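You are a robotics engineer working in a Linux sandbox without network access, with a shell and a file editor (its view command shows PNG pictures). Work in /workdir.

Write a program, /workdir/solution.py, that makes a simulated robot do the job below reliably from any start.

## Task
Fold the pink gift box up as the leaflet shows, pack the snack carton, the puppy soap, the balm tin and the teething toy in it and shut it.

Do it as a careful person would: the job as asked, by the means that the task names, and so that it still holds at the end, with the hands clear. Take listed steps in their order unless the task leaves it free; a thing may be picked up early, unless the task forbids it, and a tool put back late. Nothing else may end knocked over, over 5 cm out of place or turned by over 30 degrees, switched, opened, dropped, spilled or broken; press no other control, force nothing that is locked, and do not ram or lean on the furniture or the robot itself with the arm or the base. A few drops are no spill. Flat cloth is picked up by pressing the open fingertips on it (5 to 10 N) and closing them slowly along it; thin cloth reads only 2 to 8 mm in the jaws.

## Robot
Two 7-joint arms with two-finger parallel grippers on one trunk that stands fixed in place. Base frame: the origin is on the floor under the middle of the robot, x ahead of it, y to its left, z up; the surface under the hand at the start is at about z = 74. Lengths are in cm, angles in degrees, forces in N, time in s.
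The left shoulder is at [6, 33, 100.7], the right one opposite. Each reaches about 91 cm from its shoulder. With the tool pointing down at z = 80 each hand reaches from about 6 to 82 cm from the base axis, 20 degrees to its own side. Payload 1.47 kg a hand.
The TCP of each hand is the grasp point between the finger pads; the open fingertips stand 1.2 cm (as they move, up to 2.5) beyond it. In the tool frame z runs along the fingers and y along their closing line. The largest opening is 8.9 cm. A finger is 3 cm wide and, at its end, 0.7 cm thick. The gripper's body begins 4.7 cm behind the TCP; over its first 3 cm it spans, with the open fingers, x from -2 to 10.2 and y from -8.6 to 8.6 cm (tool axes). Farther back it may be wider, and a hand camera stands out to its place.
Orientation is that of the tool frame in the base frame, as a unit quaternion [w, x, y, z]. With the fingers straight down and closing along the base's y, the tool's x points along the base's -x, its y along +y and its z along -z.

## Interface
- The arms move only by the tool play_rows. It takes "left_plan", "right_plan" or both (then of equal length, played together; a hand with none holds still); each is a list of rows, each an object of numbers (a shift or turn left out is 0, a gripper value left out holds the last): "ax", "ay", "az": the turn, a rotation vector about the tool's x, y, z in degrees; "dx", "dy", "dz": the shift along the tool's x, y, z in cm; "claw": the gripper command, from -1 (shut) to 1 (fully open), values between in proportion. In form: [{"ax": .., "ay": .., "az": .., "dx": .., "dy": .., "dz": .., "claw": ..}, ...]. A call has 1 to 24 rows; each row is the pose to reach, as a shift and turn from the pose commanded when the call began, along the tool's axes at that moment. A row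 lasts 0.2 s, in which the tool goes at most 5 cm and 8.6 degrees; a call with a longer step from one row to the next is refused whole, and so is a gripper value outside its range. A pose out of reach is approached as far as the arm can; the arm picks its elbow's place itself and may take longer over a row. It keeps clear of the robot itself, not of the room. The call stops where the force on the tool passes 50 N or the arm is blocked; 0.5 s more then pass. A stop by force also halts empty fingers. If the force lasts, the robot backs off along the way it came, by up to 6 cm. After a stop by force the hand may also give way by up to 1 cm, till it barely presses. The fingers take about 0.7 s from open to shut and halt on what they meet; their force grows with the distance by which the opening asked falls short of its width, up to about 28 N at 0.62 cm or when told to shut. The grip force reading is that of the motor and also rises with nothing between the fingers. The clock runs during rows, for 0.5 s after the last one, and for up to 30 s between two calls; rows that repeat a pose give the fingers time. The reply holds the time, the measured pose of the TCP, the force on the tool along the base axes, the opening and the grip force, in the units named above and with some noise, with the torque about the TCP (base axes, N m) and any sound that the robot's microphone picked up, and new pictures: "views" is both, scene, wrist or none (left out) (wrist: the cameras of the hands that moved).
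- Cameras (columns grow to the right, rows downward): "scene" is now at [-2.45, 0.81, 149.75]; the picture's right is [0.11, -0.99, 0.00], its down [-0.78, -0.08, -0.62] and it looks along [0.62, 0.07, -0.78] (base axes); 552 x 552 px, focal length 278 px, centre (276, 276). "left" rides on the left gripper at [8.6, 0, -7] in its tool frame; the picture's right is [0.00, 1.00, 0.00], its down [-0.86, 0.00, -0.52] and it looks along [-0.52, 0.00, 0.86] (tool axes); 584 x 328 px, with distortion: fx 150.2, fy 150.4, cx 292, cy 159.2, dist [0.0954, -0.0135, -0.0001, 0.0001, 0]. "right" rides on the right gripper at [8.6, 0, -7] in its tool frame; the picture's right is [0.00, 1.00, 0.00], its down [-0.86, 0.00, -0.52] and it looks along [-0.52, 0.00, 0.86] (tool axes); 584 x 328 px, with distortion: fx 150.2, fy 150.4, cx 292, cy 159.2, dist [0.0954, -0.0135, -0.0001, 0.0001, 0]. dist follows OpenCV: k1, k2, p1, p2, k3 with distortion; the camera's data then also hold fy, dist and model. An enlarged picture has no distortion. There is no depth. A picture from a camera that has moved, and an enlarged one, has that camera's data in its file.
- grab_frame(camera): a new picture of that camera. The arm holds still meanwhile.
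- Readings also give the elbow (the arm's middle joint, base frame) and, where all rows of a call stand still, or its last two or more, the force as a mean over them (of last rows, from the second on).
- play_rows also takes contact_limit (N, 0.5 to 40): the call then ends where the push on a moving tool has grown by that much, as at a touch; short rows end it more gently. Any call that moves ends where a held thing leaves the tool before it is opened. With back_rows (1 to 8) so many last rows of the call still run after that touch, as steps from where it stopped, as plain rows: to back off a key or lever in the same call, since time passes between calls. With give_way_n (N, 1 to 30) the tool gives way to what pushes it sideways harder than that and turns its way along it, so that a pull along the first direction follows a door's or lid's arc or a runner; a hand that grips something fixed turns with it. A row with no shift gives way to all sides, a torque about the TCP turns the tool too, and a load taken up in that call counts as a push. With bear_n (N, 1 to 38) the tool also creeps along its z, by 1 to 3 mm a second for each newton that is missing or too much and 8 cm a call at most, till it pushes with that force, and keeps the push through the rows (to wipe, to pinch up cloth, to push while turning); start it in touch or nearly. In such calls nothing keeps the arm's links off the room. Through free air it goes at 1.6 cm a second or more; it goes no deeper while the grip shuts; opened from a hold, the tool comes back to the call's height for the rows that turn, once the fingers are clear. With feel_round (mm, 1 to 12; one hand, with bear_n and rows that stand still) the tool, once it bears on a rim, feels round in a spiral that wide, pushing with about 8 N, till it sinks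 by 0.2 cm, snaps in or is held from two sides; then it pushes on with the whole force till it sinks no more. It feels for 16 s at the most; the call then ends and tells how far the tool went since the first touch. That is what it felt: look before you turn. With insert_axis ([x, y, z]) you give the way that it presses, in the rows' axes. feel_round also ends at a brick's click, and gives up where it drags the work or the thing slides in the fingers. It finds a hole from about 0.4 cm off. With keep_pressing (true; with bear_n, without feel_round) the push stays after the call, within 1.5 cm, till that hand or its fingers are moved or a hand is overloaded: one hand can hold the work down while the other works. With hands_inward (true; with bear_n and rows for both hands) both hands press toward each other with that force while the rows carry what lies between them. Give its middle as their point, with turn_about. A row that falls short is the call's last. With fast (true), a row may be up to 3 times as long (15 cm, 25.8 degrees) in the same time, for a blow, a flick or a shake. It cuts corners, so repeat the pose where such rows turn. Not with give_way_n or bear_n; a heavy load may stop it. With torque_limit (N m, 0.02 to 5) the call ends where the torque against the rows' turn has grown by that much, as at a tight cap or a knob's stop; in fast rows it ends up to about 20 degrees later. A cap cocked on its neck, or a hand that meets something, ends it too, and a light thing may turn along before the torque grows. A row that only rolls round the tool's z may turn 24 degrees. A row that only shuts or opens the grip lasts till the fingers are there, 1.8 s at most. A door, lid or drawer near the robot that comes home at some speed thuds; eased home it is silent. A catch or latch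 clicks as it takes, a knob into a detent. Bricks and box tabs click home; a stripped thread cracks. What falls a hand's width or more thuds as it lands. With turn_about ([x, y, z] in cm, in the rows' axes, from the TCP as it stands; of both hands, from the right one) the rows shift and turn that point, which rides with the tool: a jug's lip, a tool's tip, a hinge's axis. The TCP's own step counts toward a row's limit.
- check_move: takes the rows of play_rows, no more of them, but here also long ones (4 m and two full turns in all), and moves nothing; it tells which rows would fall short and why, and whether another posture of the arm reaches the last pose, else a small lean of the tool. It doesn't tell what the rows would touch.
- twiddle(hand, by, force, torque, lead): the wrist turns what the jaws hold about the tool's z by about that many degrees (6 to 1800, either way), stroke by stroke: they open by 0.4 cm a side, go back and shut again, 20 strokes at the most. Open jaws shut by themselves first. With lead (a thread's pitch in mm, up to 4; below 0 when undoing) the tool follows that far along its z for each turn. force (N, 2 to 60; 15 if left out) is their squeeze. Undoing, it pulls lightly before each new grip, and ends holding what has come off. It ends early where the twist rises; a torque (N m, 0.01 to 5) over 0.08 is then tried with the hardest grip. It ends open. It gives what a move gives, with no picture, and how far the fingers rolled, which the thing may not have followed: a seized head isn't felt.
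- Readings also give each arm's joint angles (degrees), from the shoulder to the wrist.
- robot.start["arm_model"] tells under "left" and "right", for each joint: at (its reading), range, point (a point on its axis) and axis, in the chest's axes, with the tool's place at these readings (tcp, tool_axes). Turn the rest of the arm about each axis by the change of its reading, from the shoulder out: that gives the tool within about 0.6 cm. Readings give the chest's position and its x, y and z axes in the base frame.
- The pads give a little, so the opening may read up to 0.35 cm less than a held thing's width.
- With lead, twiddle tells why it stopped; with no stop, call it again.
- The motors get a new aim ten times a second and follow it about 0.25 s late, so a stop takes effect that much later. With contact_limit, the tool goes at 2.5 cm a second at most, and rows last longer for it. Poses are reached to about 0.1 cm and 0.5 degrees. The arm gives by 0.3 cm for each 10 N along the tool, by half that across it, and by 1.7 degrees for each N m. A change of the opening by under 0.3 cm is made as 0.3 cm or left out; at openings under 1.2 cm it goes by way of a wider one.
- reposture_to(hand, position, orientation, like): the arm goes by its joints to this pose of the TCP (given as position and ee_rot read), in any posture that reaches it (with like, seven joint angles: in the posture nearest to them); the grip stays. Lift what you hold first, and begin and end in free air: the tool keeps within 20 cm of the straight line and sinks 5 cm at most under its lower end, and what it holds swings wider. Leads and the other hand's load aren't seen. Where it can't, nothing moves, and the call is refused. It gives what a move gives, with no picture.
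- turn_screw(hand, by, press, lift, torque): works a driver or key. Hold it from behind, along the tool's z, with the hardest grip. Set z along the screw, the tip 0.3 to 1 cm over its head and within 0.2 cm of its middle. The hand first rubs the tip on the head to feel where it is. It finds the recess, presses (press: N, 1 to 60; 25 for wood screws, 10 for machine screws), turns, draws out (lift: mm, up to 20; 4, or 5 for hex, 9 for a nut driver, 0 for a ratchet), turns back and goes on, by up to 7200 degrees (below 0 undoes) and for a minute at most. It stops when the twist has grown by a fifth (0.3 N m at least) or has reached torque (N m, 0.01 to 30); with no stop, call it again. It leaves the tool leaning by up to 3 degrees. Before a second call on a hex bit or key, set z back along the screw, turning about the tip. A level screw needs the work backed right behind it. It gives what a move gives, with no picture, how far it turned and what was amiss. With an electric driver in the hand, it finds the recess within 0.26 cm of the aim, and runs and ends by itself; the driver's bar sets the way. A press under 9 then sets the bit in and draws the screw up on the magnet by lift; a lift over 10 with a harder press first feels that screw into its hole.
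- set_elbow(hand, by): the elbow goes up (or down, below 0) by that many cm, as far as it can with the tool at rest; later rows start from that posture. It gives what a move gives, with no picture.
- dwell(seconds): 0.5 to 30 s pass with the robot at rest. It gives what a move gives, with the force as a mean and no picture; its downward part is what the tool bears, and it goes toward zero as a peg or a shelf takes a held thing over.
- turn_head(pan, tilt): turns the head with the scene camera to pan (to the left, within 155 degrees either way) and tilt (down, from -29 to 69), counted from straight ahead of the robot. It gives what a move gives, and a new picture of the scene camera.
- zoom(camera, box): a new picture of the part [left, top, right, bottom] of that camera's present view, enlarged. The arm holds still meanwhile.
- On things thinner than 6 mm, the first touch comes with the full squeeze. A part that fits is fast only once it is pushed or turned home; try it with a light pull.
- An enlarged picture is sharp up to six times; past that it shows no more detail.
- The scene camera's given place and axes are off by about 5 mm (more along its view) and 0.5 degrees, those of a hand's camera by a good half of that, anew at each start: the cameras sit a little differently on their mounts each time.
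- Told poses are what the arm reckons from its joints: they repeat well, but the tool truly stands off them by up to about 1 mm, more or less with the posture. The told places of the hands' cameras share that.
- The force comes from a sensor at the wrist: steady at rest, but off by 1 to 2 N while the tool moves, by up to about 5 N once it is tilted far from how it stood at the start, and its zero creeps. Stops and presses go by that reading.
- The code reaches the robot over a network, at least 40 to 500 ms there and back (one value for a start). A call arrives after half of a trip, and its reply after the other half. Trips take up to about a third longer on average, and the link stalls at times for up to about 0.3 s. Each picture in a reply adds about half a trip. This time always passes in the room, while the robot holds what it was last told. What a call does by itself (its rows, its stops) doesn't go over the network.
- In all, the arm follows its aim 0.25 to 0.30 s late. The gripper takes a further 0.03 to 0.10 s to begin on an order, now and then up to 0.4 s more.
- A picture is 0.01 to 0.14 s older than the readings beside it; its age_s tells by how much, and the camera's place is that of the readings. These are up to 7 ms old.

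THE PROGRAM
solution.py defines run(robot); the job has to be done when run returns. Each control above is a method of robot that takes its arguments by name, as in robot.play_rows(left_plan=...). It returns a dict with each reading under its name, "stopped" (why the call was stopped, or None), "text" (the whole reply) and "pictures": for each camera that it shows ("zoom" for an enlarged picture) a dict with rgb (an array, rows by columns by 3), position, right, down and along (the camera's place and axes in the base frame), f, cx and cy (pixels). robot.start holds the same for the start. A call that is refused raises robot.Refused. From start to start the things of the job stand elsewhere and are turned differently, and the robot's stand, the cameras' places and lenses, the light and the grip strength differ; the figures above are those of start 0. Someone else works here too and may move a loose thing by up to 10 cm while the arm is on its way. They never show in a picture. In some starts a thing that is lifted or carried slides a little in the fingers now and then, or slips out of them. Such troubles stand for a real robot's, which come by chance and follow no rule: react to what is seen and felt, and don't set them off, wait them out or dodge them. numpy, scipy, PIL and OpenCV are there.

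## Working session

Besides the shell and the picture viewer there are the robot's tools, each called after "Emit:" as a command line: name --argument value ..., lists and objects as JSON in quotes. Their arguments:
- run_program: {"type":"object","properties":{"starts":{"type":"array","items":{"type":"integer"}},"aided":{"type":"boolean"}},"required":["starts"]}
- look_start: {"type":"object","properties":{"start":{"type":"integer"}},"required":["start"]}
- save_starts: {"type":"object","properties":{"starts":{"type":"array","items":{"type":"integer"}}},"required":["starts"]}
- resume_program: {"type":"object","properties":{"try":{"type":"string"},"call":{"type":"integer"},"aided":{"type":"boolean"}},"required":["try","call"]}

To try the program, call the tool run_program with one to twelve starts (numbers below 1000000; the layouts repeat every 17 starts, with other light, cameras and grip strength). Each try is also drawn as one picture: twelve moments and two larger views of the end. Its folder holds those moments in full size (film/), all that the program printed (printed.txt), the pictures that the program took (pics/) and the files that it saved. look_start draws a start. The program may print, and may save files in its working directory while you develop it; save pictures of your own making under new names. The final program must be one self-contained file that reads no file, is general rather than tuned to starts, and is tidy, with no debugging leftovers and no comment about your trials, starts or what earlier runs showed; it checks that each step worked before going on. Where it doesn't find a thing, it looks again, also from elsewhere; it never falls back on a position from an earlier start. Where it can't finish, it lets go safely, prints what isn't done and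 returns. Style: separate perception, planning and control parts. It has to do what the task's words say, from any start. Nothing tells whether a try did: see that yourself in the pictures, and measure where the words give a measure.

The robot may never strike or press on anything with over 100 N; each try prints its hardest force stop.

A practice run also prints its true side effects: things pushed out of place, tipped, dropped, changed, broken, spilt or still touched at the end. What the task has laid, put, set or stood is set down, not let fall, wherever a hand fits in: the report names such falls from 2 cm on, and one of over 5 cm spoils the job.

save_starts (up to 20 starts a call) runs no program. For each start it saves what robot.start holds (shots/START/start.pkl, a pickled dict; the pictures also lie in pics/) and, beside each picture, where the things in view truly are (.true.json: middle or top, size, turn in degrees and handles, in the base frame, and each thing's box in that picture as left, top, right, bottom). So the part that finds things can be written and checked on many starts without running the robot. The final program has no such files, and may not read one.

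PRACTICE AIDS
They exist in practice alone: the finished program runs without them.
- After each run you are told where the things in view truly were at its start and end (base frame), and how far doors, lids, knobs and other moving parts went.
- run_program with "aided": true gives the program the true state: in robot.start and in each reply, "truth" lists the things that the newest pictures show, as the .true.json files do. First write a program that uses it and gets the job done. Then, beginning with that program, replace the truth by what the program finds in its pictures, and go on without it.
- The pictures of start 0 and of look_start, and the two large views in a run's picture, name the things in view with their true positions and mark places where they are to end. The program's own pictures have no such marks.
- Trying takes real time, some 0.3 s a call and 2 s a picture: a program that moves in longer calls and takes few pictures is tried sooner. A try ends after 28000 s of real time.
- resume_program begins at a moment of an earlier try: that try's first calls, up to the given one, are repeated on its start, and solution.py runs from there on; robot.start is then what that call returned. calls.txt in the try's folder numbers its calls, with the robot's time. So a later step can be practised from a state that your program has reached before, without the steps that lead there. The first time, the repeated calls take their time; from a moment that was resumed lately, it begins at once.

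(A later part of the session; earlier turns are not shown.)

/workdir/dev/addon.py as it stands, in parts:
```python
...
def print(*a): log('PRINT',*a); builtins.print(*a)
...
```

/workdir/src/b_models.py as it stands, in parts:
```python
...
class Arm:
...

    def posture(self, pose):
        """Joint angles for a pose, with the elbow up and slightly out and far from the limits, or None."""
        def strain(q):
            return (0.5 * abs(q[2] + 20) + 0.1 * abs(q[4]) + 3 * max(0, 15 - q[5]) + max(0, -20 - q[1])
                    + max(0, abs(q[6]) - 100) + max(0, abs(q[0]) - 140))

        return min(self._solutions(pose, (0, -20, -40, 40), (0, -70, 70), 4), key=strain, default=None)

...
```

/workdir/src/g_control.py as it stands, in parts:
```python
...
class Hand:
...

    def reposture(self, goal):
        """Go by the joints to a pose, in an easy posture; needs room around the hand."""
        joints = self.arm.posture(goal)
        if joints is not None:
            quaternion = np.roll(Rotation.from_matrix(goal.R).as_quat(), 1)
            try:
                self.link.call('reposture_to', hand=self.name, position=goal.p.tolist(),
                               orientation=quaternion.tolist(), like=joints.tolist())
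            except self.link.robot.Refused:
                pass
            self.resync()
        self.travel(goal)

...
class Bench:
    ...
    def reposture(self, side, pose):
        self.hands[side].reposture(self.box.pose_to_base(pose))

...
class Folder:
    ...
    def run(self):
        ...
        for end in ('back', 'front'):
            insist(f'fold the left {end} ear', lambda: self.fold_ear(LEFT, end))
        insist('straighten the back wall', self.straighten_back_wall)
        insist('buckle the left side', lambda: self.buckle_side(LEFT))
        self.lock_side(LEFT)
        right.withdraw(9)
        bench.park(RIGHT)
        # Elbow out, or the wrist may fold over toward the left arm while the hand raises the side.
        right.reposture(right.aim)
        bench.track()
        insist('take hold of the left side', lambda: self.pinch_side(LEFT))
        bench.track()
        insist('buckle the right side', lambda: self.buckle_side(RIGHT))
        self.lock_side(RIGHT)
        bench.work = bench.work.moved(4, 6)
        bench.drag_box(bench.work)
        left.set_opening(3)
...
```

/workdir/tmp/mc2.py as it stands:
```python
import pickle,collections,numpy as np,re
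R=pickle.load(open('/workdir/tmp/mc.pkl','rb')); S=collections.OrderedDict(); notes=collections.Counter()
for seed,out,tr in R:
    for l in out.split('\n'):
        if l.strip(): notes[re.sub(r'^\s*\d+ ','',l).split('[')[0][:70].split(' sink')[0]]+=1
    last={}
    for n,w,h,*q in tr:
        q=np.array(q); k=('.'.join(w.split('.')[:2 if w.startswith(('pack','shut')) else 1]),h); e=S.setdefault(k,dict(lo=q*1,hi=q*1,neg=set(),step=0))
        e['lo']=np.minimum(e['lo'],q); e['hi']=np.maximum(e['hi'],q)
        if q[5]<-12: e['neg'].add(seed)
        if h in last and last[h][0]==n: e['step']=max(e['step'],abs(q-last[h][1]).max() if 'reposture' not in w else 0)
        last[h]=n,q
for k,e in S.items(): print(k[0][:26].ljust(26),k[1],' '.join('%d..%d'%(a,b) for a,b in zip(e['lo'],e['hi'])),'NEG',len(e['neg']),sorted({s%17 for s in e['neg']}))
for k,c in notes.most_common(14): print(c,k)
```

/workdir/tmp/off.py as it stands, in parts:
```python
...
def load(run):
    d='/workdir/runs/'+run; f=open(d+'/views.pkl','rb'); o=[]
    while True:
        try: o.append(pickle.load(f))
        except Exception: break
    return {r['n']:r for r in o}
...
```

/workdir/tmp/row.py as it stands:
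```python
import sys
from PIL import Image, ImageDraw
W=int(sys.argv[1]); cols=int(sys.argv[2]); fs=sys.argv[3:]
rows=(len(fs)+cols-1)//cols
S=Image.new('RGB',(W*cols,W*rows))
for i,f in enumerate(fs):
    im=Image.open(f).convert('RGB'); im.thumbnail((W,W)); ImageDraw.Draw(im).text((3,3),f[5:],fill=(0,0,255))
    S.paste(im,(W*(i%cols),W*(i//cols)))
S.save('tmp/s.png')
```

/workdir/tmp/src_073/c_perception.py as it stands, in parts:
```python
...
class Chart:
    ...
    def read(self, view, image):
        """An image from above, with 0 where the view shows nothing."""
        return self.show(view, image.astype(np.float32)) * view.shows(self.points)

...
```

View /workdir/tmp/s.png

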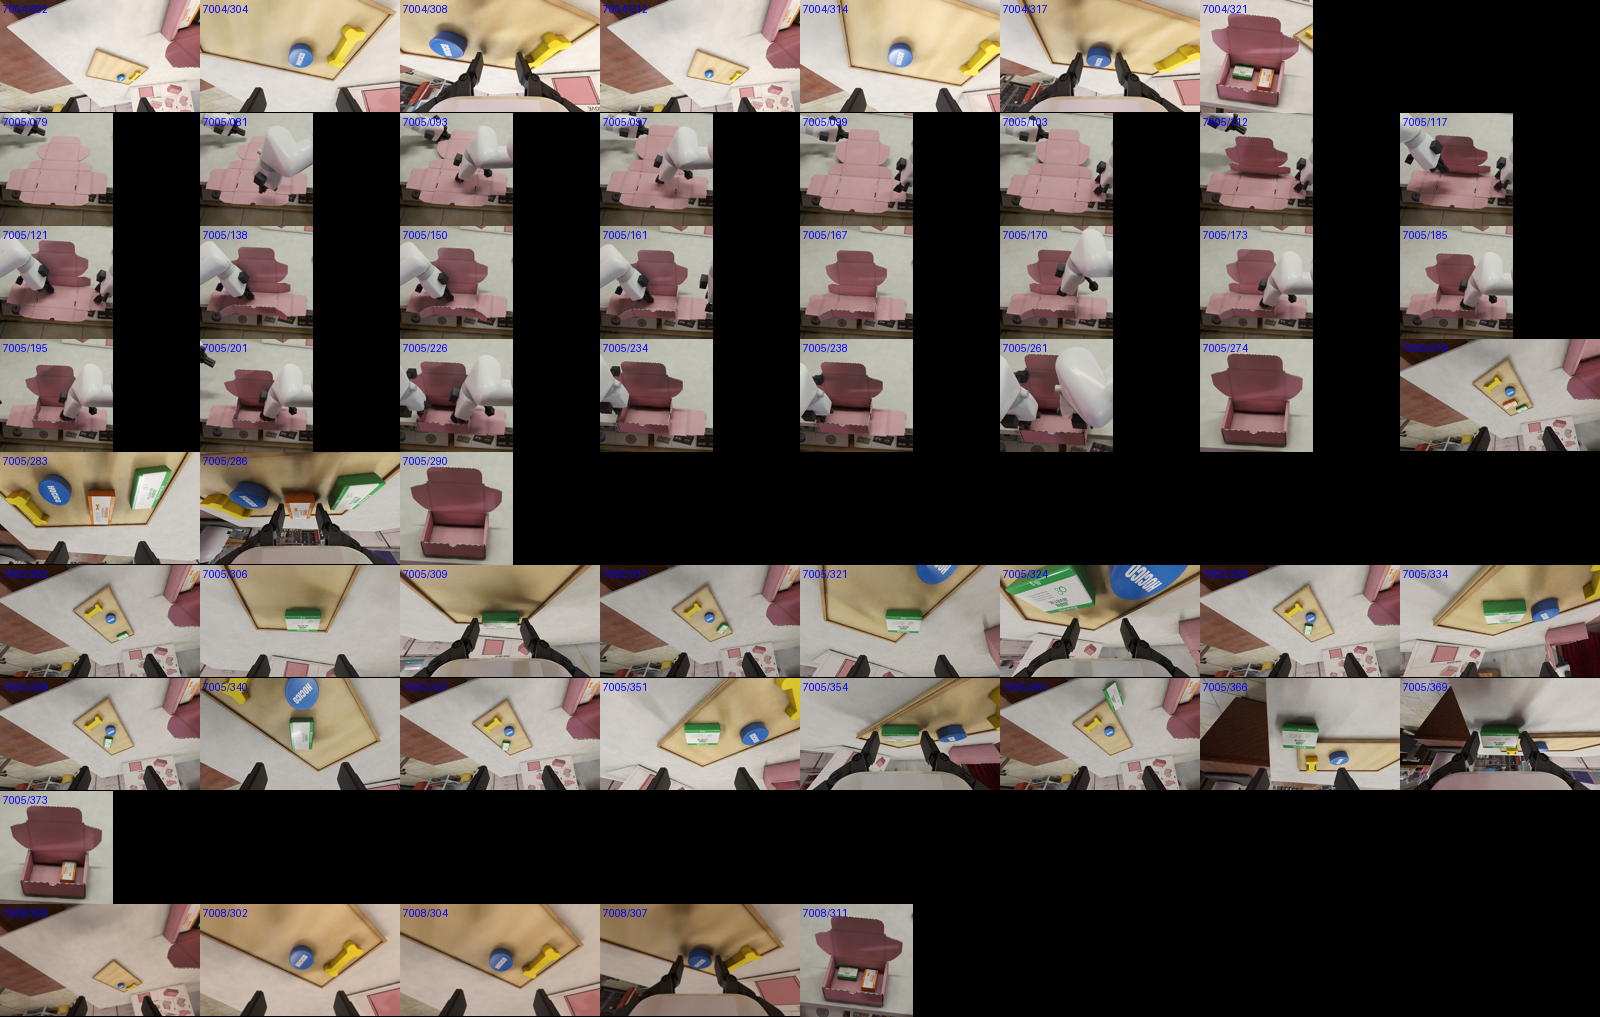

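```bash
cd /workdir && python3 - <<'E'
import pickle
for seed,out,tr in pickle.load(open('/workdir/tmp/mc.pkl','rb')):
    for l in out.split('\n'):
        if 'unreach' in l or 'fold_ear' in l: print(seed%17,l[:130])
E
grep -n dwell runs/073_start7008/calls.txt | tail -5 | tr '\n' ';'; echo; sed -n 318,362p runs/073_start7008/calls.txt | awk '{printf "%s:%s%s ",$1,substr($4,1,1),$2}'; python3 tmp/row.py 300 5 $(ls runs/073_start7008/pics/*_zoom.png | tail -10)
```

```text
2    95 fold_ear.ease right near limit [ 39.  17.  18. 141. -19.   4. 165.]
3    127 fold_ear.ease left unreachable [28.89 28.47 80.97] [  6. -40.  -8. 181.  23.  34.  70.]
16    142 buckle_side.roll left unreachable [37.48 48.31 78.65] [ 50.   6. -77. 150.  20.  33. -45.]
176:176 458.9 s dwell;322:322 753.6 s dwell;355:355 822.5 s dwell;364:364 848.0 s dwell;384:384 895.4 s dwell;
318:p740.0 319:p742.2 320:p743.7 321:p745.0 322:d753.6 323:p755.9 324:z756.0 325:p756.9 326:p758.6 327:p759.6 328:p761.2 329:r763.0 330:p764.7 331:p767.0 332:z767.1 333:p770.1 334:p771.3 335:p772.7 336:z772.8 337:r775.3 338:p776.6 339:p782.0 340:p783.6 341:p785.1 342:p789.7 343:p791.9 344:p793.3 345:p794.9 346:z795.0 347:r797.7 348:p799.0 349:p803.3 350:p808.7 351:p810.8 352:p812.1 353:p813.1 354:p813.9 355:d822.5 356:p825.3 357:z825.4 358:r826.8 359:p828.1 360:p832.3 361:p837.0 362:p838.0 
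```

View /workdir/tmp/s.png

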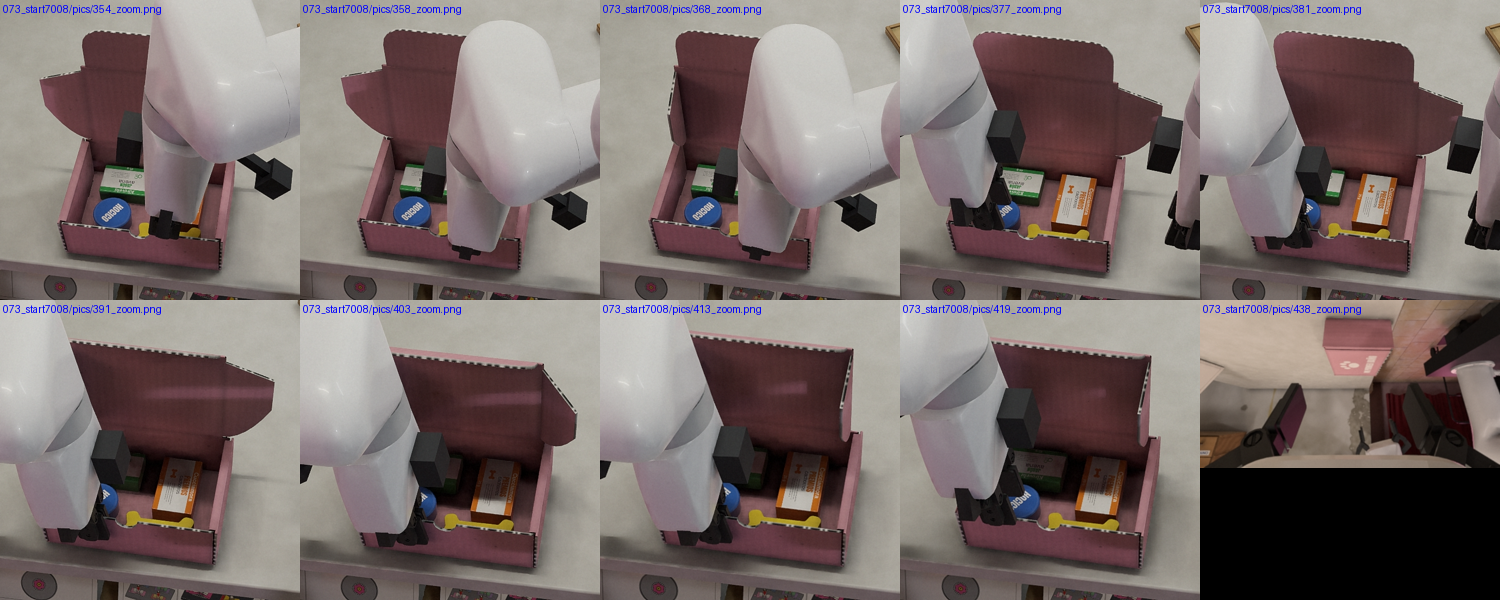

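```bash
cd /workdir && OMP_NUM_THREADS=1 python3 tmp/mc.py "list(range(17,68))+[16+17*k for k in range(4,24)]+[2+17*k for k in range(5,10)]+[0,85,13,98,1,86]" && python3 tmp/mc2.py | grep -E "^(buckle|lock|fold_ear|straighten|pinch_side|drag|set_front)|^[0-9]" | cut -c1-125; python3 - <<'E'
import pickle,numpy as np
k=0
for seed,out,tr in pickle.load(open('/workdir/tmp/mc.pkl','rb')):
    if 'buckle_side.roll left unre' in out and k<2:
        k+=1; d={}
        for n,w,h,*q in tr:
            if h=='l' and w.startswith(('fold_ear','straighten','buckle','lock_side.raise')): d[n]=w[:2]+':'+','.join('%d'%a for a in q[:3])
        print(seed,*d.values())
E
```

```text
set_front_wall             r 8..102 -16..44 -34..29 100..150 -96..24 7..52 67..153 NEG 0 []
fold_ear                   r -7..98 -11..67 -45..44 48..150 -19..114 -51..71 15..167 NEG 35 [2, 3, 4, 5, 6, 7, 8, 9, 10, 11, 
fold_ear                   l -28..52 -48..55 -62..30 64..180 -14..132 -2..94 -18..103 NEG 0 []
straighten_back_wall       l -24..48 -26..39 -75..9 76..157 -13..61 45..106 -54..81 NEG 0 []
buckle_side                l -23..95 -48..39 -130..8 76..161 -25..68 23..106 -84..5 NEG 0 []
lock_side                  l -35..126 -48..56 -129..57 121..173 -35..88 2..88 -84..43 NEG 0 []
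lock_side                  r 11..115 14..46 -60..23 94..143 10..118 4..51 -65..128 NEG 0 []
pinch_side                 l -20..123 -29..54 -114..41 147..171 -24..82 6..51 -57..32 NEG 0 []
buckle_side                r 11..81 -17..32 -35..18 116..151 6..118 15..52 -66..91 NEG 0 []
drag_box                   l -44..112 -12..45 -97..57 133..170 -29..82 6..40 -56..39 NEG 0 []
81 The gift box is folded, packed and shut.
20  right near limit 
20 park.travel right near limit 
11 park right swing 5
6 park right swing 6
6 pack.approach right near limit 
6 pack.pick right near limit 
6 pack.lay right near limit 
5 pack.lay.carry right near limit 
5 fold_ear.ease left unreachable 
5 park left swing 7
3 fold_ear right unreachable 
3 park right swing 4
2 buckle_side.roll left unreachable 
50 fo:7,40,-41 fo:12,44,-37 fo:14,43,-37 fo:26,7,-38 fo:38,5,-28 fo:20,16,-41 fo:18,4,-49 fo:7,19,-52 fo:4,-39,-31 fo:21,-21,-46 fo:35,-7,-40 fo:35,-9,-37 fo:37,-5,-47 fo:26,-25,-40 fo:23,-21,-51 st:3,33,-43 st:16,23,-42 st:26,3,-46 st:1,34,-44 bu:36,-3,-70 bu:31,15,-63 bu:22,24,-52 bu:24,22,-52 bu:90,17,-109 bu:92,19,-110 bu:89,-12,-117 bu:90,-36,-130 lo:83,17,-104 lo:105,37,-110 lo:110,46,-91
373 fo:5,40,-40 fo:10,43,-36 fo:12,42,-36 fo:24,7,-37 fo:36,6,-27 fo:18,16,-40 fo:16,4,-48 fo:5,18,-51 fo:3,-38,-30 fo:21,-20,-45 fo:34,-6,-40 fo:34,-8,-37 fo:36,-4,-46 fo:25,-25,-39 fo:22,-21,-51 st:2,33,-43 st:15,23,-42 st:25,3,-45 st:1,34,-45 bu:35,-4,-69 bu:31,14,-63 bu:21,23,-52 bu:24,22,-52 bu:89,17,-109 bu:91,19,-110 bu:88,-12,-117 bu:89,-36,-130 lo:82,17,-104 lo:104,36,-109 lo:108,46,-90
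```

```bash
cd /workdir && python3 - <<'E'
def sub(p,*pairs):
    s=open(p).read()
    for a,b in zip(pairs[::2],pairs[1::2]):
        assert s.count(a)==1,a; s=s.replace(a,b)
    open(p,'w').write(s)
sub('src/b_models.py',"(0, -20, -40, 40), (0, -70, 70), 4)","elbows, (0, -70, 70), 4)","def posture(self, pose):","def posture(self, pose, elbows=(0, -40, 40)):")
sub('src/g_control.py','''    def reposture(self, goal):
        """Go by the joints to a pose, in an easy posture; needs room around the hand."""
        joints = self.arm.posture(goal)''','''    def reposture(self, goal, **wishes):
        """Go by the joints to a pose, in an easy posture; needs room around the hand."""
        joints = self.arm.posture(goal, **wishes)''',"right.reposture(right.aim)","right.reposture(right.aim, elbows=[-20])")
E
./mk; OMP_NUM_THREADS=1 python3 tmp/mc.py "list(range(17,51))+[16+17*k for k in range(4,24)]+[2+17*k for k in range(5,10)]" && python3 tmp/mc2.py | grep -E "^(buckle|lock|pinch_side|drag)|^[0-9]" | cut -c1-125 | head -9;  python3 - <<'E'
import pickle,numpy as np,collections
R=pickle.load(open('/workdir/tmp/mc.pkl','rb'))
print(collections.Counter('%d/%d'%((lambda Q,P:(P[0,2],Q[:,5].min()))(*[np.array([q for n,w,h,*q in tr if h=='r' and w.startswith(k)]) for k in(('buckle','lock'),'buckle')])) for seed,out,tr in R if seed%17==16))
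E
```

```text
1967 solution.py
buckle_side                l -39..41 -17..37 -64..25 79..163 -16..63 22..102 -84..-1 NEG 0 []
lock_side                  l -42..50 -31..34 -55..68 123..173 -33..68 2..88 -84..40 NEG 0 []
lock_side                  r 9..115 14..46 -60..25 93..143 10..118 4..51 -65..124 NEG 0 []
pinch_side                 l -30..51 -30..8 -41..54 147..171 -16..35 6..26 -6..24 NEG 0 []
buckle_side                r 9..81 -17..32 -35..18 117..151 6..118 15..52 -66..91 NEG 0 []
drag_box                   l -87..48 -12..18 -35..105 134..170 -29..27 6..15 -5..39 NEG 0 []
59 The gift box is folded, packed and shut.
13  right near limit 
13 park.travel right near limit 
Counter({'-18/6': 5, '-18/4': 4, '-18/5': 4, '-21/6': 2, '-19/6': 2, '-17/5': 1, '-20/6': 1, '-20/7': 1, '-19/5': 1, '-22/7': 1})
```

```bash
cd /workdir && ./mk && cp solution.py tmp/solution_079.py && rm -rf tmp/src_079 && cp -r src tmp/src_079 && awk 'length>110{print FNR}' solution.py
```

```text
1967 solution.py
```

Emit:
run_program --starts '[7012,7013,7014,7015,7016,7017,7018,7019,7020,7021,7037,7054]'

```text
start 7012: the program ran to its end; ended at 886 s after 370 calls; force stops 0; side effects: none; picture: runs/079_start7012/film.png
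truly, at the start (base frame, cm): pink gift box middle [55.8, 30.3, 74.1], turned -82.0 degrees; snack carton middle [62.1, -10.0, 75.8], turned 46.0 degrees; pink gift box inside top [56.2, 30.3, 74.3], turned -82.0 degrees; puppy soap middle [54.5, -8.1, 75.7], turned 53.0 degrees; balm tin middle [64.6, -17.5, 75.7], turned 49.0 degrees; teething toy middle [71.9, -18.8, 75.7], turned 54.0 degrees; pink gift box front wall middle [47.1, 29.1, 74.1], turned to 0.0 degrees (shut 90.0, open 0.0); pink gift box right front ear middle [48.7, 18.1, 74.1], turned to -0.0 degrees (shut 90.0, open 0.0); pink gift box left front ear middle [45.7, 40.1, 74.1], turned to -0.0 degrees (shut 90.0, open 0.0); pink gift box right outer wall middle [57.3, 18.6, 74.1], turned to -0.0 degrees (shut 90.0, open 0.0); pink gift box right wall top middle [57.8, 15.4, 74.1], turned to 0.0 degrees (shut 90.0, open 0.0); pink gift box right inner wall middle [58.2, 12.3, 74.1], turned to 0.0 degrees (shut 90.0, open 0.0); pink gift box left outer wall middle [54.2, 41.9, 74.1], turned to -0.0 degrees (shut 90.0, open 0.0); pink gift box left wall top middle [53.8, 45.1, 74.1], turned to 0.0 degrees (shut 90.0, open 0.0); pink gift box back wall middle [64.5, 31.4, 74.1], turned to -0.0 degrees (shut 90.0, open 0.0); pink gift box right back ear middle [65.9, 20.4, 74.1], turned to 0.0 degrees (shut 90.0, open 0.0)
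truly, at the end (base frame, cm): pink gift box middle [48.2, 14.2, 74.1], turned -91.0 degrees; snack carton middle [50.2, 10.4, 75.3], turned 178.0 degrees; pink gift box inside top [48.6, 14.1, 74.3], turned -91.0 degrees; puppy soap middle [52.0, 17.5, 75.2], turned 88.0 degrees; balm tin middle [47.3, 18.5, 75.2], turned 73.0 degrees; teething toy middle [45.1, 11.6, 75.2], turned 89.0 degrees; pink gift box left wall top middle [48.4, 22.7, 79.9], turned to 94.6 degrees (shut 90.0, open 0.0); pink gift box left front ear middle [45.1, 22.7, 76.9], turned to 89.5 degrees (shut 90.0, open 0.0); pink gift box left outer wall middle [48.4, 23.0, 77.1], turned to 89.6 degrees (shut 90.0, open 0.0); pink gift box left lid wing middle [48.4, 21.8, 77.8], turned to 92.4 degrees (shut 90.0, open 0.0); pink gift box left inner wall middle [48.4, 22.3, 77.0], turned to 85.6 degrees (shut 90.0, open 0.0); pink gift box right wall top middle [48.0, 5.6, 79.9], turned to 93.8 degrees (shut 90.0, open 0.0); pink gift box left back ear middle [51.7, 22.6, 76.9], turned to 89.5 degrees (shut 90.0, open 0.0); pink gift box right outer wall middle [48.0, 5.3, 77.1], turned to 89.6 degrees (shut 90.0, open 0.0); pink gift box right front ear middle [44.7, 5.7, 76.9], turned to 89.5 degrees (shut 90.0, open 0.0); pink gift box right inner wall middle [48.0, 6.0, 77.1], turned to 86.1 degrees (shut 90.0, open 0.0)
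truly, parts that move: pink gift box front wall turns from 90 (shut) to 0 (open) degrees: 0 at the start, -0.2 to 152.1 on the way, 89.7 at the end; pink gift box right front ear turns from 90 (shut) to 0 (open) degrees: -0 at the start, -49.5 to 150.4 on the way, 89.5 at the end; pink gift box left front ear turns from 90 (shut) to 0 (open) degrees: -0 at the start, -49.5 to 152.3 on the way, 89.5 at the end; pink gift box right outer wall turns from 90 (shut) to 0 (open) degrees: -0 at the start, -0 to 90.5 on the way, 89.6 at the end; pink gift box right wall top turns from 90 (shut) to 0 (open) degrees: 0 at the start, -0.4 to 125.9 on the way, 93.8 at the end; pink gift box right inner wall turns from 90 (shut) to 0 (open) degrees: 0 at the start, 0 to 109.6 on the way, 86.1 at the end; pink gift box left outer wall turns from 90 (shut) to 0 (open) degrees: -0 at the start, -0 to 90.4 on the way, 89.6 at the end; pink gift box left wall top turns from 90 (shut) to 0 (open) degrees: 0 at the start, 0 to 127.7 on the way, 94.6 at the end
The gift box is folded, packed and shut.

start 7013: the program ran to its end; ended at 846 s after 376 calls; force stops 0; side effects: none; picture: runs/079_start7013/film.png
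truly, at the start (base frame, cm): pink gift box middle [49.4, 33.3, 74.1], turned -90.0 degrees; snack carton middle [69.6, -18.5, 75.8], turned -154.0 degrees; pink gift box inside top [49.8, 33.3, 74.3], turned -90.0 degrees; puppy soap middle [76.1, -23.0, 75.7], turned -147.0 degrees; balm tin middle [69.9, -10.7, 75.7], turned -151.0 degrees; teething toy middle [63.6, -6.8, 75.7], turned -146.0 degrees; pink gift box right front ear middle [40.7, 22.2, 74.1], turned to -0.0 degrees (shut 90.0, open 0.0); pink gift box right outer wall middle [49.4, 21.5, 74.1], turned to -0.0 degrees (shut 90.0, open 0.0); pink gift box right wall top middle [49.4, 18.3, 74.1], turned to 0.0 degrees (shut 90.0, open 0.0); pink gift box right inner wall middle [49.4, 15.1, 74.1], turned to 0.0 degrees (shut 90.0, open 0.0); pink gift box front wall middle [40.7, 33.3, 74.1], turned to -0.0 degrees (shut 90.0, open 0.0); pink gift box right back ear middle [58.1, 22.1, 74.1], turned to 0.0 degrees (shut 90.0, open 0.0); pink gift box back wall middle [58.3, 33.2, 74.1], turned to -0.0 degrees (shut 90.0, open 0.0); pink gift box left front ear middle [40.8, 44.4, 74.1], turned to -0.0 degrees (shut 90.0, open 0.0); pink gift box right lid wing middle [67.0, 23.4, 74.1], turned to 0.0 degrees (shut 90.0, open 0.0); pink gift box left outer wall middle [49.5, 45.0, 74.1], turned to -0.0 degrees (shut 90.0, open 0.0)
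truly, at the end (base frame, cm): pink gift box middle [48.2, 14.1, 74.1], turned -92.0 degrees; snack carton middle [50.3, 10.4, 75.3], turned -2.0 degrees; pink gift box inside top [48.6, 14.1, 74.3], turned -92.0 degrees; puppy soap middle [51.8, 17.5, 75.2], turned -94.0 degrees; balm tin middle [47.4, 18.4, 75.2], turned -133.0 degrees; teething toy middle [44.8, 11.5, 75.2], turned -92.0 degrees; pink gift box left wall top middle [48.5, 22.6, 79.9], turned to 94.1 degrees (shut 90.0, open 0.0); pink gift box left front ear middle [45.2, 22.7, 77.0], turned to 89.5 degrees (shut 90.0, open 0.0); pink gift box left lid wing middle [48.4, 21.8, 77.8], turned to 90.9 degrees (shut 90.0, open 0.0); pink gift box left outer wall middle [48.5, 22.9, 77.1], turned to 89.6 degrees (shut 90.0, open 0.0); pink gift box left inner wall middle [48.5, 22.3, 77.0], turned to 86.0 degrees (shut 90.0, open 0.0); pink gift box right wall top middle [47.9, 5.6, 79.9], turned to 93.8 degrees (shut 90.0, open 0.0); pink gift box left back ear middle [51.7, 22.5, 76.9], turned to 89.5 degrees (shut 90.0, open 0.0); pink gift box right outer wall middle [47.9, 5.2, 77.1], turned to 89.6 degrees (shut 90.0, open 0.0); pink gift box right front ear middle [44.6, 5.7, 77.0], turned to 89.5 degrees (shut 90.0, open 0.0); pink gift box right inner wall middle [47.9, 5.9, 77.1], turned to 86.3 degrees (shut 90.0, open 0.0)
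truly, parts that move: pink gift box right front ear turns from 90 (shut) to 0 (open) degrees: -0 at the start, -49.1 to 152.2 on the way, 89.5 at the end; pink gift box right outer wall turns from 90 (shut) to 0 (open) degrees: -0 at the start, -0 to 90.5 on the way, 89.6 at the end; pink gift box right wall top turns from 90 (shut) to 0 (open) degrees: 0 at the start, -0.4 to 127.9 on the way, 93.8 at the end; pink gift box right inner wall turns from 90 (shut) to 0 (open) degrees: 0 at the start, 0 to 109.3 on the way, 86.3 at the end; pink gift box front wall turns from 90 (shut) to 0 (open) degrees: -0 at the start, -0.1 to 152 on the way, 89.2 at the end; pink gift box right back ear turns from 90 (shut) to 0 (open) degrees: 0 at the start, -32.9 to 148.7 on the way, 89.5 at the end; pink gift box back wall turns from 90 (shut) to 0 (open) degrees: -0 at the start, -0.7 to 149.3 on the way, 91.1 at the end; pink gift box left front ear turns from 90 (shut) to 0 (open) degrees: -0 at the start, -49.1 to 153.7 on the way, 89.5 at the end
The gift box is folded, packed and shut.

start 7014: the program ran to its end; ended at 994 s after 382 calls; force stops 0; side effects: none; picture: runs/079_start7014/film.png
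truly, at the start (base frame, cm): pink gift box middle [56.9, 14.1, 74.1], turned -127.0 degrees; snack carton middle [56.5, -24.8, 75.8], turned 85.0 degrees; pink gift box inside top [57.2, 13.9, 74.3], turned -127.0 degrees; puppy soap middle [49.4, -28.1, 75.7], turned 92.0 degrees; balm tin middle [63.1, -29.0, 75.7], turned 88.0 degrees; teething toy middle [69.6, -25.4, 75.7], turned 93.0 degrees; gift goods board middle [59.4, -26.4, 74.6], turned 88.0 degrees; pink gift box right front ear middle [43.3, 10.4, 74.1], turned to -0.0 degrees (shut 90.0, open 0.0); pink gift box right outer wall middle [49.8, 4.7, 74.1], turned to -0.0 degrees (shut 90.0, open 0.0); pink gift box right wall top middle [47.9, 2.1, 74.1], turned to 0.0 degrees (shut 90.0, open 0.0); pink gift box front wall middle [49.9, 19.4, 74.1], turned to 0.0 degrees (shut 90.0, open 0.0); pink gift box right inner wall middle [46.0, -0.4, 74.1], turned to 0.0 degrees (shut 90.0, open 0.0); pink gift box right back ear middle [57.1, 0.0, 74.1], turned to 0.0 degrees (shut 90.0, open 0.0); pink gift box back wall middle [63.9, 8.8, 74.1], turned to -0.0 degrees (shut 90.0, open 0.0); pink gift box left front ear middle [56.6, 28.2, 74.1], turned to -0.0 degrees (shut 90.0, open 0.0); pink gift box left outer wall middle [63.9, 23.5, 74.1], turned to -0.0 degrees (shut 90.0, open 0.0)
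truly, at the end (base frame, cm): pink gift box middle [47.8, 14.1, 74.1], turned -92.0 degrees; snack carton middle [49.6, 10.2, 75.3], turned 177.0 degrees; pink gift box inside top [48.2, 14.1, 74.3], turned -92.0 degrees; puppy soap middle [51.2, 17.4, 75.2], turned -94.0 degrees; balm tin middle [47.1, 18.3, 75.2], turned 120.0 degrees; teething toy middle [44.4, 11.5, 75.2], turned -92.0 degrees; pink gift box left wall top middle [48.1, 22.6, 79.9], turned to 94.3 degrees (shut 90.0, open 0.0); pink gift box left front ear middle [44.8, 22.7, 76.9], turned to 89.5 degrees (shut 90.0, open 0.0); pink gift box left outer wall middle [48.1, 22.9, 77.1], turned to 89.6 degrees (shut 90.0, open 0.0); pink gift box left lid wing middle [48.0, 21.7, 77.7], turned to 92.8 degrees (shut 90.0, open 0.0); pink gift box left inner wall middle [48.1, 22.3, 77.0], turned to 85.8 degrees (shut 90.0, open 0.0); pink gift box right wall top middle [47.5, 5.6, 79.9], turned to 93.9 degrees (shut 90.0, open 0.0); pink gift box left back ear middle [51.3, 22.5, 76.9], turned to 89.5 degrees (shut 90.0, open 0.0); pink gift box right outer wall middle [47.5, 5.2, 77.1], turned to 89.6 degrees (shut 90.0, open 0.0); pink gift box right front ear middle [44.2, 5.7, 76.9], turned to 89.5 degrees (shut 90.0, open 0.0); pink gift box right inner wall middle [47.6, 5.9, 77.1], turned to 86.2 degrees (shut 90.0, open 0.0)
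truly, parts that move: pink gift box right front ear turns from 90 (shut) to 0 (open) degrees: -0 at the start, -50.3 to 153.7 on the way, 89.5 at the end; pink gift box right outer wall turns from 90 (shut) to 0 (open) degrees: -0 at the start, -0 to 90.5 on the way, 89.6 at the end; pink gift box right wall top turns from 90 (shut) to 0 (open) degrees: 0 at the start, -0.4 to 127.4 on the way, 93.9 at the end; pink gift box front wall turns from 90 (shut) to 0 (open) degrees: 0 at the start, -0.2 to 152.3 on the way, 89.4 at the end; pink gift box right inner wall turns from 90 (shut) to 0 (open) degrees: 0 at the start, 0 to 109.5 on the way, 86.2 at the end; pink gift box right back ear turns from 90 (shut) to 0 (open) degrees: 0 at the start, -38.4 to 147.6 on the way, 89.5 at the end; pink gift box back wall turns from 90 (shut) to 0 (open) degrees: -0 at the start, -1 to 150.7 on the way, 91 at the end; pink gift box left front ear turns from 90 (shut) to 0 (open) degrees: -0 at the start, -50.3 to 151.5 on the way, 89.5 at the end
The gift box is folded, packed and shut.

start 7015: the program ran to its end; ended at 855 s after 388 calls; force stops 0; side effects: none; picture: runs/079_start7015/film.png
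truly, at the start (base frame, cm): pink gift box middle [55.6, 21.8, 74.1], turned -101.0 degrees; snack carton middle [71.7, -17.2, 75.8], turned 72.0 degrees; pink gift box inside top [56.0, 21.7, 74.3], turned -101.0 degrees; puppy soap middle [64.0, -18.7, 75.7], turned 79.0 degrees; balm tin middle [77.2, -22.8, 75.7], turned 75.0 degrees; teething toy middle [84.4, -20.8, 75.7], turned 80.0 degrees; pink gift box front wall middle [47.0, 23.5, 74.1], turned to 0.0 degrees (shut 90.0, open 0.0); pink gift box right front ear middle [44.9, 12.6, 74.1], turned to -0.0 degrees (shut 90.0, open 0.0); pink gift box left front ear middle [49.2, 34.4, 74.1], turned to -0.0 degrees (shut 90.0, open 0.0); pink gift box right outer wall middle [53.3, 10.2, 74.1], turned to -0.0 degrees (shut 90.0, open 0.0); pink gift box left outer wall middle [57.9, 33.3, 74.1], turned to -0.0 degrees (shut 90.0, open 0.0); pink gift box right wall top middle [52.6, 7.1, 74.1], turned to 0.0 degrees (shut 90.0, open 0.0); pink gift box back wall middle [64.2, 20.0, 74.1], turned to -0.0 degrees (shut 90.0, open 0.0); pink gift box left wall top middle [58.5, 36.5, 74.1], turned to 0.0 degrees (shut 90.0, open 0.0); pink gift box right inner wall middle [52.0, 4.0, 74.1], turned to 0.0 degrees (shut 90.0, open 0.0); pink gift box right back ear middle [61.9, 9.2, 74.1], turned to 0.0 degrees (shut 90.0, open 0.0)
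truly, at the end (base frame, cm): pink gift box middle [47.7, 14.2, 74.1], turned -92.0 degrees; snack carton middle [49.8, 10.3, 75.3], turned -3.0 degrees; pink gift box inside top [48.1, 14.2, 74.3], turned -92.0 degrees; puppy soap middle [51.3, 17.5, 75.2], turned 86.0 degrees; balm tin middle [46.9, 18.5, 75.2], turned 99.0 degrees; teething toy middle [44.3, 11.7, 75.2], turned 88.0 degrees; pink gift box left wall top middle [48.1, 22.7, 79.9], turned to 94.3 degrees (shut 90.0, open 0.0); pink gift box left front ear middle [44.8, 22.8, 76.9], turned to 89.5 degrees (shut 90.0, open 0.0); pink gift box left lid wing middle [48.0, 21.8, 77.8], turned to 92.1 degrees (shut 90.0, open 0.0); pink gift box left outer wall middle [48.1, 23.0, 77.1], turned to 89.6 degrees (shut 90.0, open 0.0); pink gift box left inner wall middle [48.1, 22.3, 77.0], turned to 85.9 degrees (shut 90.0, open 0.0); pink gift box right wall top middle [47.4, 5.7, 79.9], turned to 93.9 degrees (shut 90.0, open 0.0); pink gift box left back ear middle [51.3, 22.5, 76.9], turned to 89.5 degrees (shut 90.0, open 0.0); pink gift box right outer wall middle [47.4, 5.3, 77.1], turned to 89.6 degrees (shut 90.0, open 0.0); pink gift box right front ear middle [44.1, 5.8, 76.9], turned to 89.5 degrees (shut 90.0, open 0.0); pink gift box right inner wall middle [47.4, 6.0, 77.1], turned to 86.3 degrees (shut 90.0, open 0.0)
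truly, parts that move: pink gift box front wall turns from 90 (shut) to 0 (open) degrees: 0 at the start, -0.2 to 151.5 on the way, 89.6 at the end; pink gift box right front ear turns from 90 (shut) to 0 (open) degrees: -0 at the start, -47.1 to 151.8 on the way, 89.5 at the end; pink gift box left front ear turns from 90 (shut) to 0 (open) degrees: -0 at the start, -47.1 to 150.8 on the way, 89.5 at the end; pink gift box right outer wall turns from 90 (shut) to 0 (open) degrees: -0 at the start, -0 to 90.5 on the way, 89.6 at the end; pink gift box left outer wall turns from 90 (shut) to 0 (open) degrees: -0 at the start, -0 to 90.4 on the way, 89.6 at the end; pink gift box right wall top turns from 90 (shut) to 0 (open) degrees: 0 at the start, -0.4 to 127.9 on the way, 93.9 at the end; pink gift box back wall turns from 90 (shut) to 0 (open) degrees: -0 at the start, -0.8 to 150.1 on the way, 90.3 at the end; pink gift box left wall top turns from 90 (shut) to 0 (open) degrees: 0 at the start, 0 to 127.8 on the way, 94.3 at the end
The gift box is folded, packed and shut.

start 7016: the program ran to its end; ended at 921 s after 405 calls; force stops 0; side effects: none; picture: runs/079_start7016/film.png
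truly, at the start (base frame, cm): pink gift box middle [57.1, 24.2, 74.1], turned -109.0 degrees; snack carton middle [64.3, -8.4, 75.8], turned 26.0 degrees; pink gift box inside top [57.4, 24.1, 74.3], turned -109.0 degrees; puppy soap middle [57.9, -4.0, 75.7], turned 33.0 degrees; balm tin middle [64.1, -16.3, 75.7], turned 29.0 degrees; teething toy middle [70.5, -20.1, 75.7], turned 34.0 degrees; pink gift box front wall middle [48.8, 27.0, 74.1], turned to 0.0 degrees (shut 90.0, open 0.0); pink gift box back wall middle [65.4, 21.4, 74.1], turned to -0.0 degrees (shut 90.0, open 0.0); pink gift box left outer wall middle [60.8, 35.4, 74.1], turned to -0.0 degrees (shut 90.0, open 0.0); pink gift box right outer wall middle [53.3, 13.1, 74.1], turned to -0.0 degrees (shut 90.0, open 0.0); pink gift box left front ear middle [52.4, 37.5, 74.1], turned to -0.0 degrees (shut 90.0, open 0.0); pink gift box right front ear middle [45.3, 16.5, 74.1], turned to -0.0 degrees (shut 90.0, open 0.0); pink gift box left back ear middle [68.8, 32.0, 74.1], turned to 0.0 degrees (shut 90.0, open 0.0); pink gift box right back ear middle [61.7, 10.9, 74.1], turned to 0.0 degrees (shut 90.0, open 0.0); pink gift box left wall top middle [61.9, 38.4, 74.1], turned to 0.0 degrees (shut 90.0, open 0.0); pink gift box right wall top middle [52.3, 10.0, 74.1], turned to 0.0 degrees (shut 90.0, open 0.0)
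truly, at the end (base frame, cm): pink gift box middle [47.8, 16.3, 74.1], turned -93.0 degrees; snack carton middle [49.8, 12.3, 75.3], turned 177.0 degrees; pink gift box inside top [48.2, 16.3, 74.3], turned -93.0 degrees; puppy soap middle [51.6, 19.6, 75.2], turned 87.0 degrees; balm tin middle [47.3, 20.6, 75.2], turned 49.0 degrees; teething toy middle [44.7, 13.8, 75.2], turned 88.0 degrees; pink gift box left wall top middle [48.2, 24.8, 79.9], turned to 94.5 degrees (shut 90.0, open 0.0); pink gift box left front ear middle [44.8, 25.0, 77.0], turned to 89.5 degrees (shut 90.0, open 0.0); pink gift box left outer wall middle [48.2, 25.2, 77.1], turned to 89.6 degrees (shut 90.0, open 0.0); pink gift box left lid wing middle [48.1, 24.0, 77.6], turned to 90.6 degrees (shut 90.0, open 0.0); pink gift box left inner wall middle [48.1, 24.5, 77.0], turned to 85.5 degrees (shut 90.0, open 0.0); pink gift box right wall top middle [47.4, 7.8, 79.9], turned to 93.8 degrees (shut 90.0, open 0.0); pink gift box left back ear middle [51.4, 24.7, 76.9], turned to 89.5 degrees (shut 90.0, open 0.0); pink gift box right outer wall middle [47.4, 7.5, 77.1], turned to 89.6 degrees (shut 90.0, open 0.0); pink gift box right front ear middle [44.1, 8.0, 77.0], turned to 89.5 degrees (shut 90.0, open 0.0); pink gift box right inner wall middle [47.4, 8.2, 77.1], turned to 86.3 degrees (shut 90.0, open 0.0)
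truly, parts that move: pink gift box front wall turns from 90 (shut) to 0 (open) degrees: 0 at the start, -0.1 to 151.8 on the way, 89.1 at the end; pink gift box back wall turns from 90 (shut) to 0 (open) degrees: -0 at the start, -0.7 to 152.8 on the way, 91.2 at the end; pink gift box left outer wall turns from 90 (shut) to 0 (open) degrees: -0 at the start, -0 to 90.4 on the way, 89.6 at the end; pink gift box right outer wall turns from 90 (shut) to 0 (open) degrees: -0 at the start, -0 to 90.5 on the way, 89.6 at the end; pink gift box left front ear turns from 90 (shut) to 0 (open) degrees: -0 at the start, -48.5 to 152 on the way, 89.5 at the end; pink gift box right front ear turns from 90 (shut) to 0 (open) degrees: -0 at the start, -48.5 to 150.7 on the way, 89.5 at the end; pink gift box left back ear turns from 90 (shut) to 0 (open) degrees: 0 at the start, -46.6 to 149.1 on the way, 89.5 at the end; pink gift box right back ear turns from 90 (shut) to 0 (open) degrees: 0 at the start, -46.6 to 148.6 on the way, 89.5 at the end
The gift box is folded, packed and shut.

start 7017: the program ran to its end; ended at 986 s after 373 calls; force stops 0; side effects: none; picture: runs/079_start7017/film.png
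truly, at the start (base frame, cm): pink gift box middle [63.2, 24.5, 74.1], turned -90.0 degrees; snack carton middle [67.6, -28.5, 75.8], turned -145.0 degrees; pink gift box inside top [63.6, 24.5, 74.3], turned -90.0 degrees; puppy soap middle [74.7, -31.9, 75.7], turned -138.0 degrees; balm tin middle [66.5, -20.7, 75.7], turned -142.0 degrees; teething toy middle [59.6, -18.0, 75.7], turned -137.0 degrees; pink gift box right front ear middle [54.6, 13.3, 74.1], turned to -0.0 degrees (shut 90.0, open 0.0); pink gift box front wall middle [54.4, 24.4, 74.1], turned to 0.0 degrees (shut 90.0, open 0.0); pink gift box left front ear middle [54.4, 35.5, 74.1], turned to -0.0 degrees (shut 90.0, open 0.0); pink gift box right outer wall middle [63.3, 12.7, 74.1], turned to -0.0 degrees (shut 90.0, open 0.0); pink gift box right wall top middle [63.3, 9.5, 74.1], turned to 0.0 degrees (shut 90.0, open 0.0); pink gift box right inner wall middle [63.3, 6.3, 74.1], turned to 0.0 degrees (shut 90.0, open 0.0); pink gift box left outer wall middle [63.1, 36.2, 74.1], turned to -0.0 degrees (shut 90.0, open 0.0); pink gift box left wall top middle [63.0, 39.4, 74.1], turned to 0.0 degrees (shut 90.0, open 0.0); pink gift box right back ear middle [71.9, 13.4, 74.1], turned to 0.0 degrees (shut 90.0, open 0.0)
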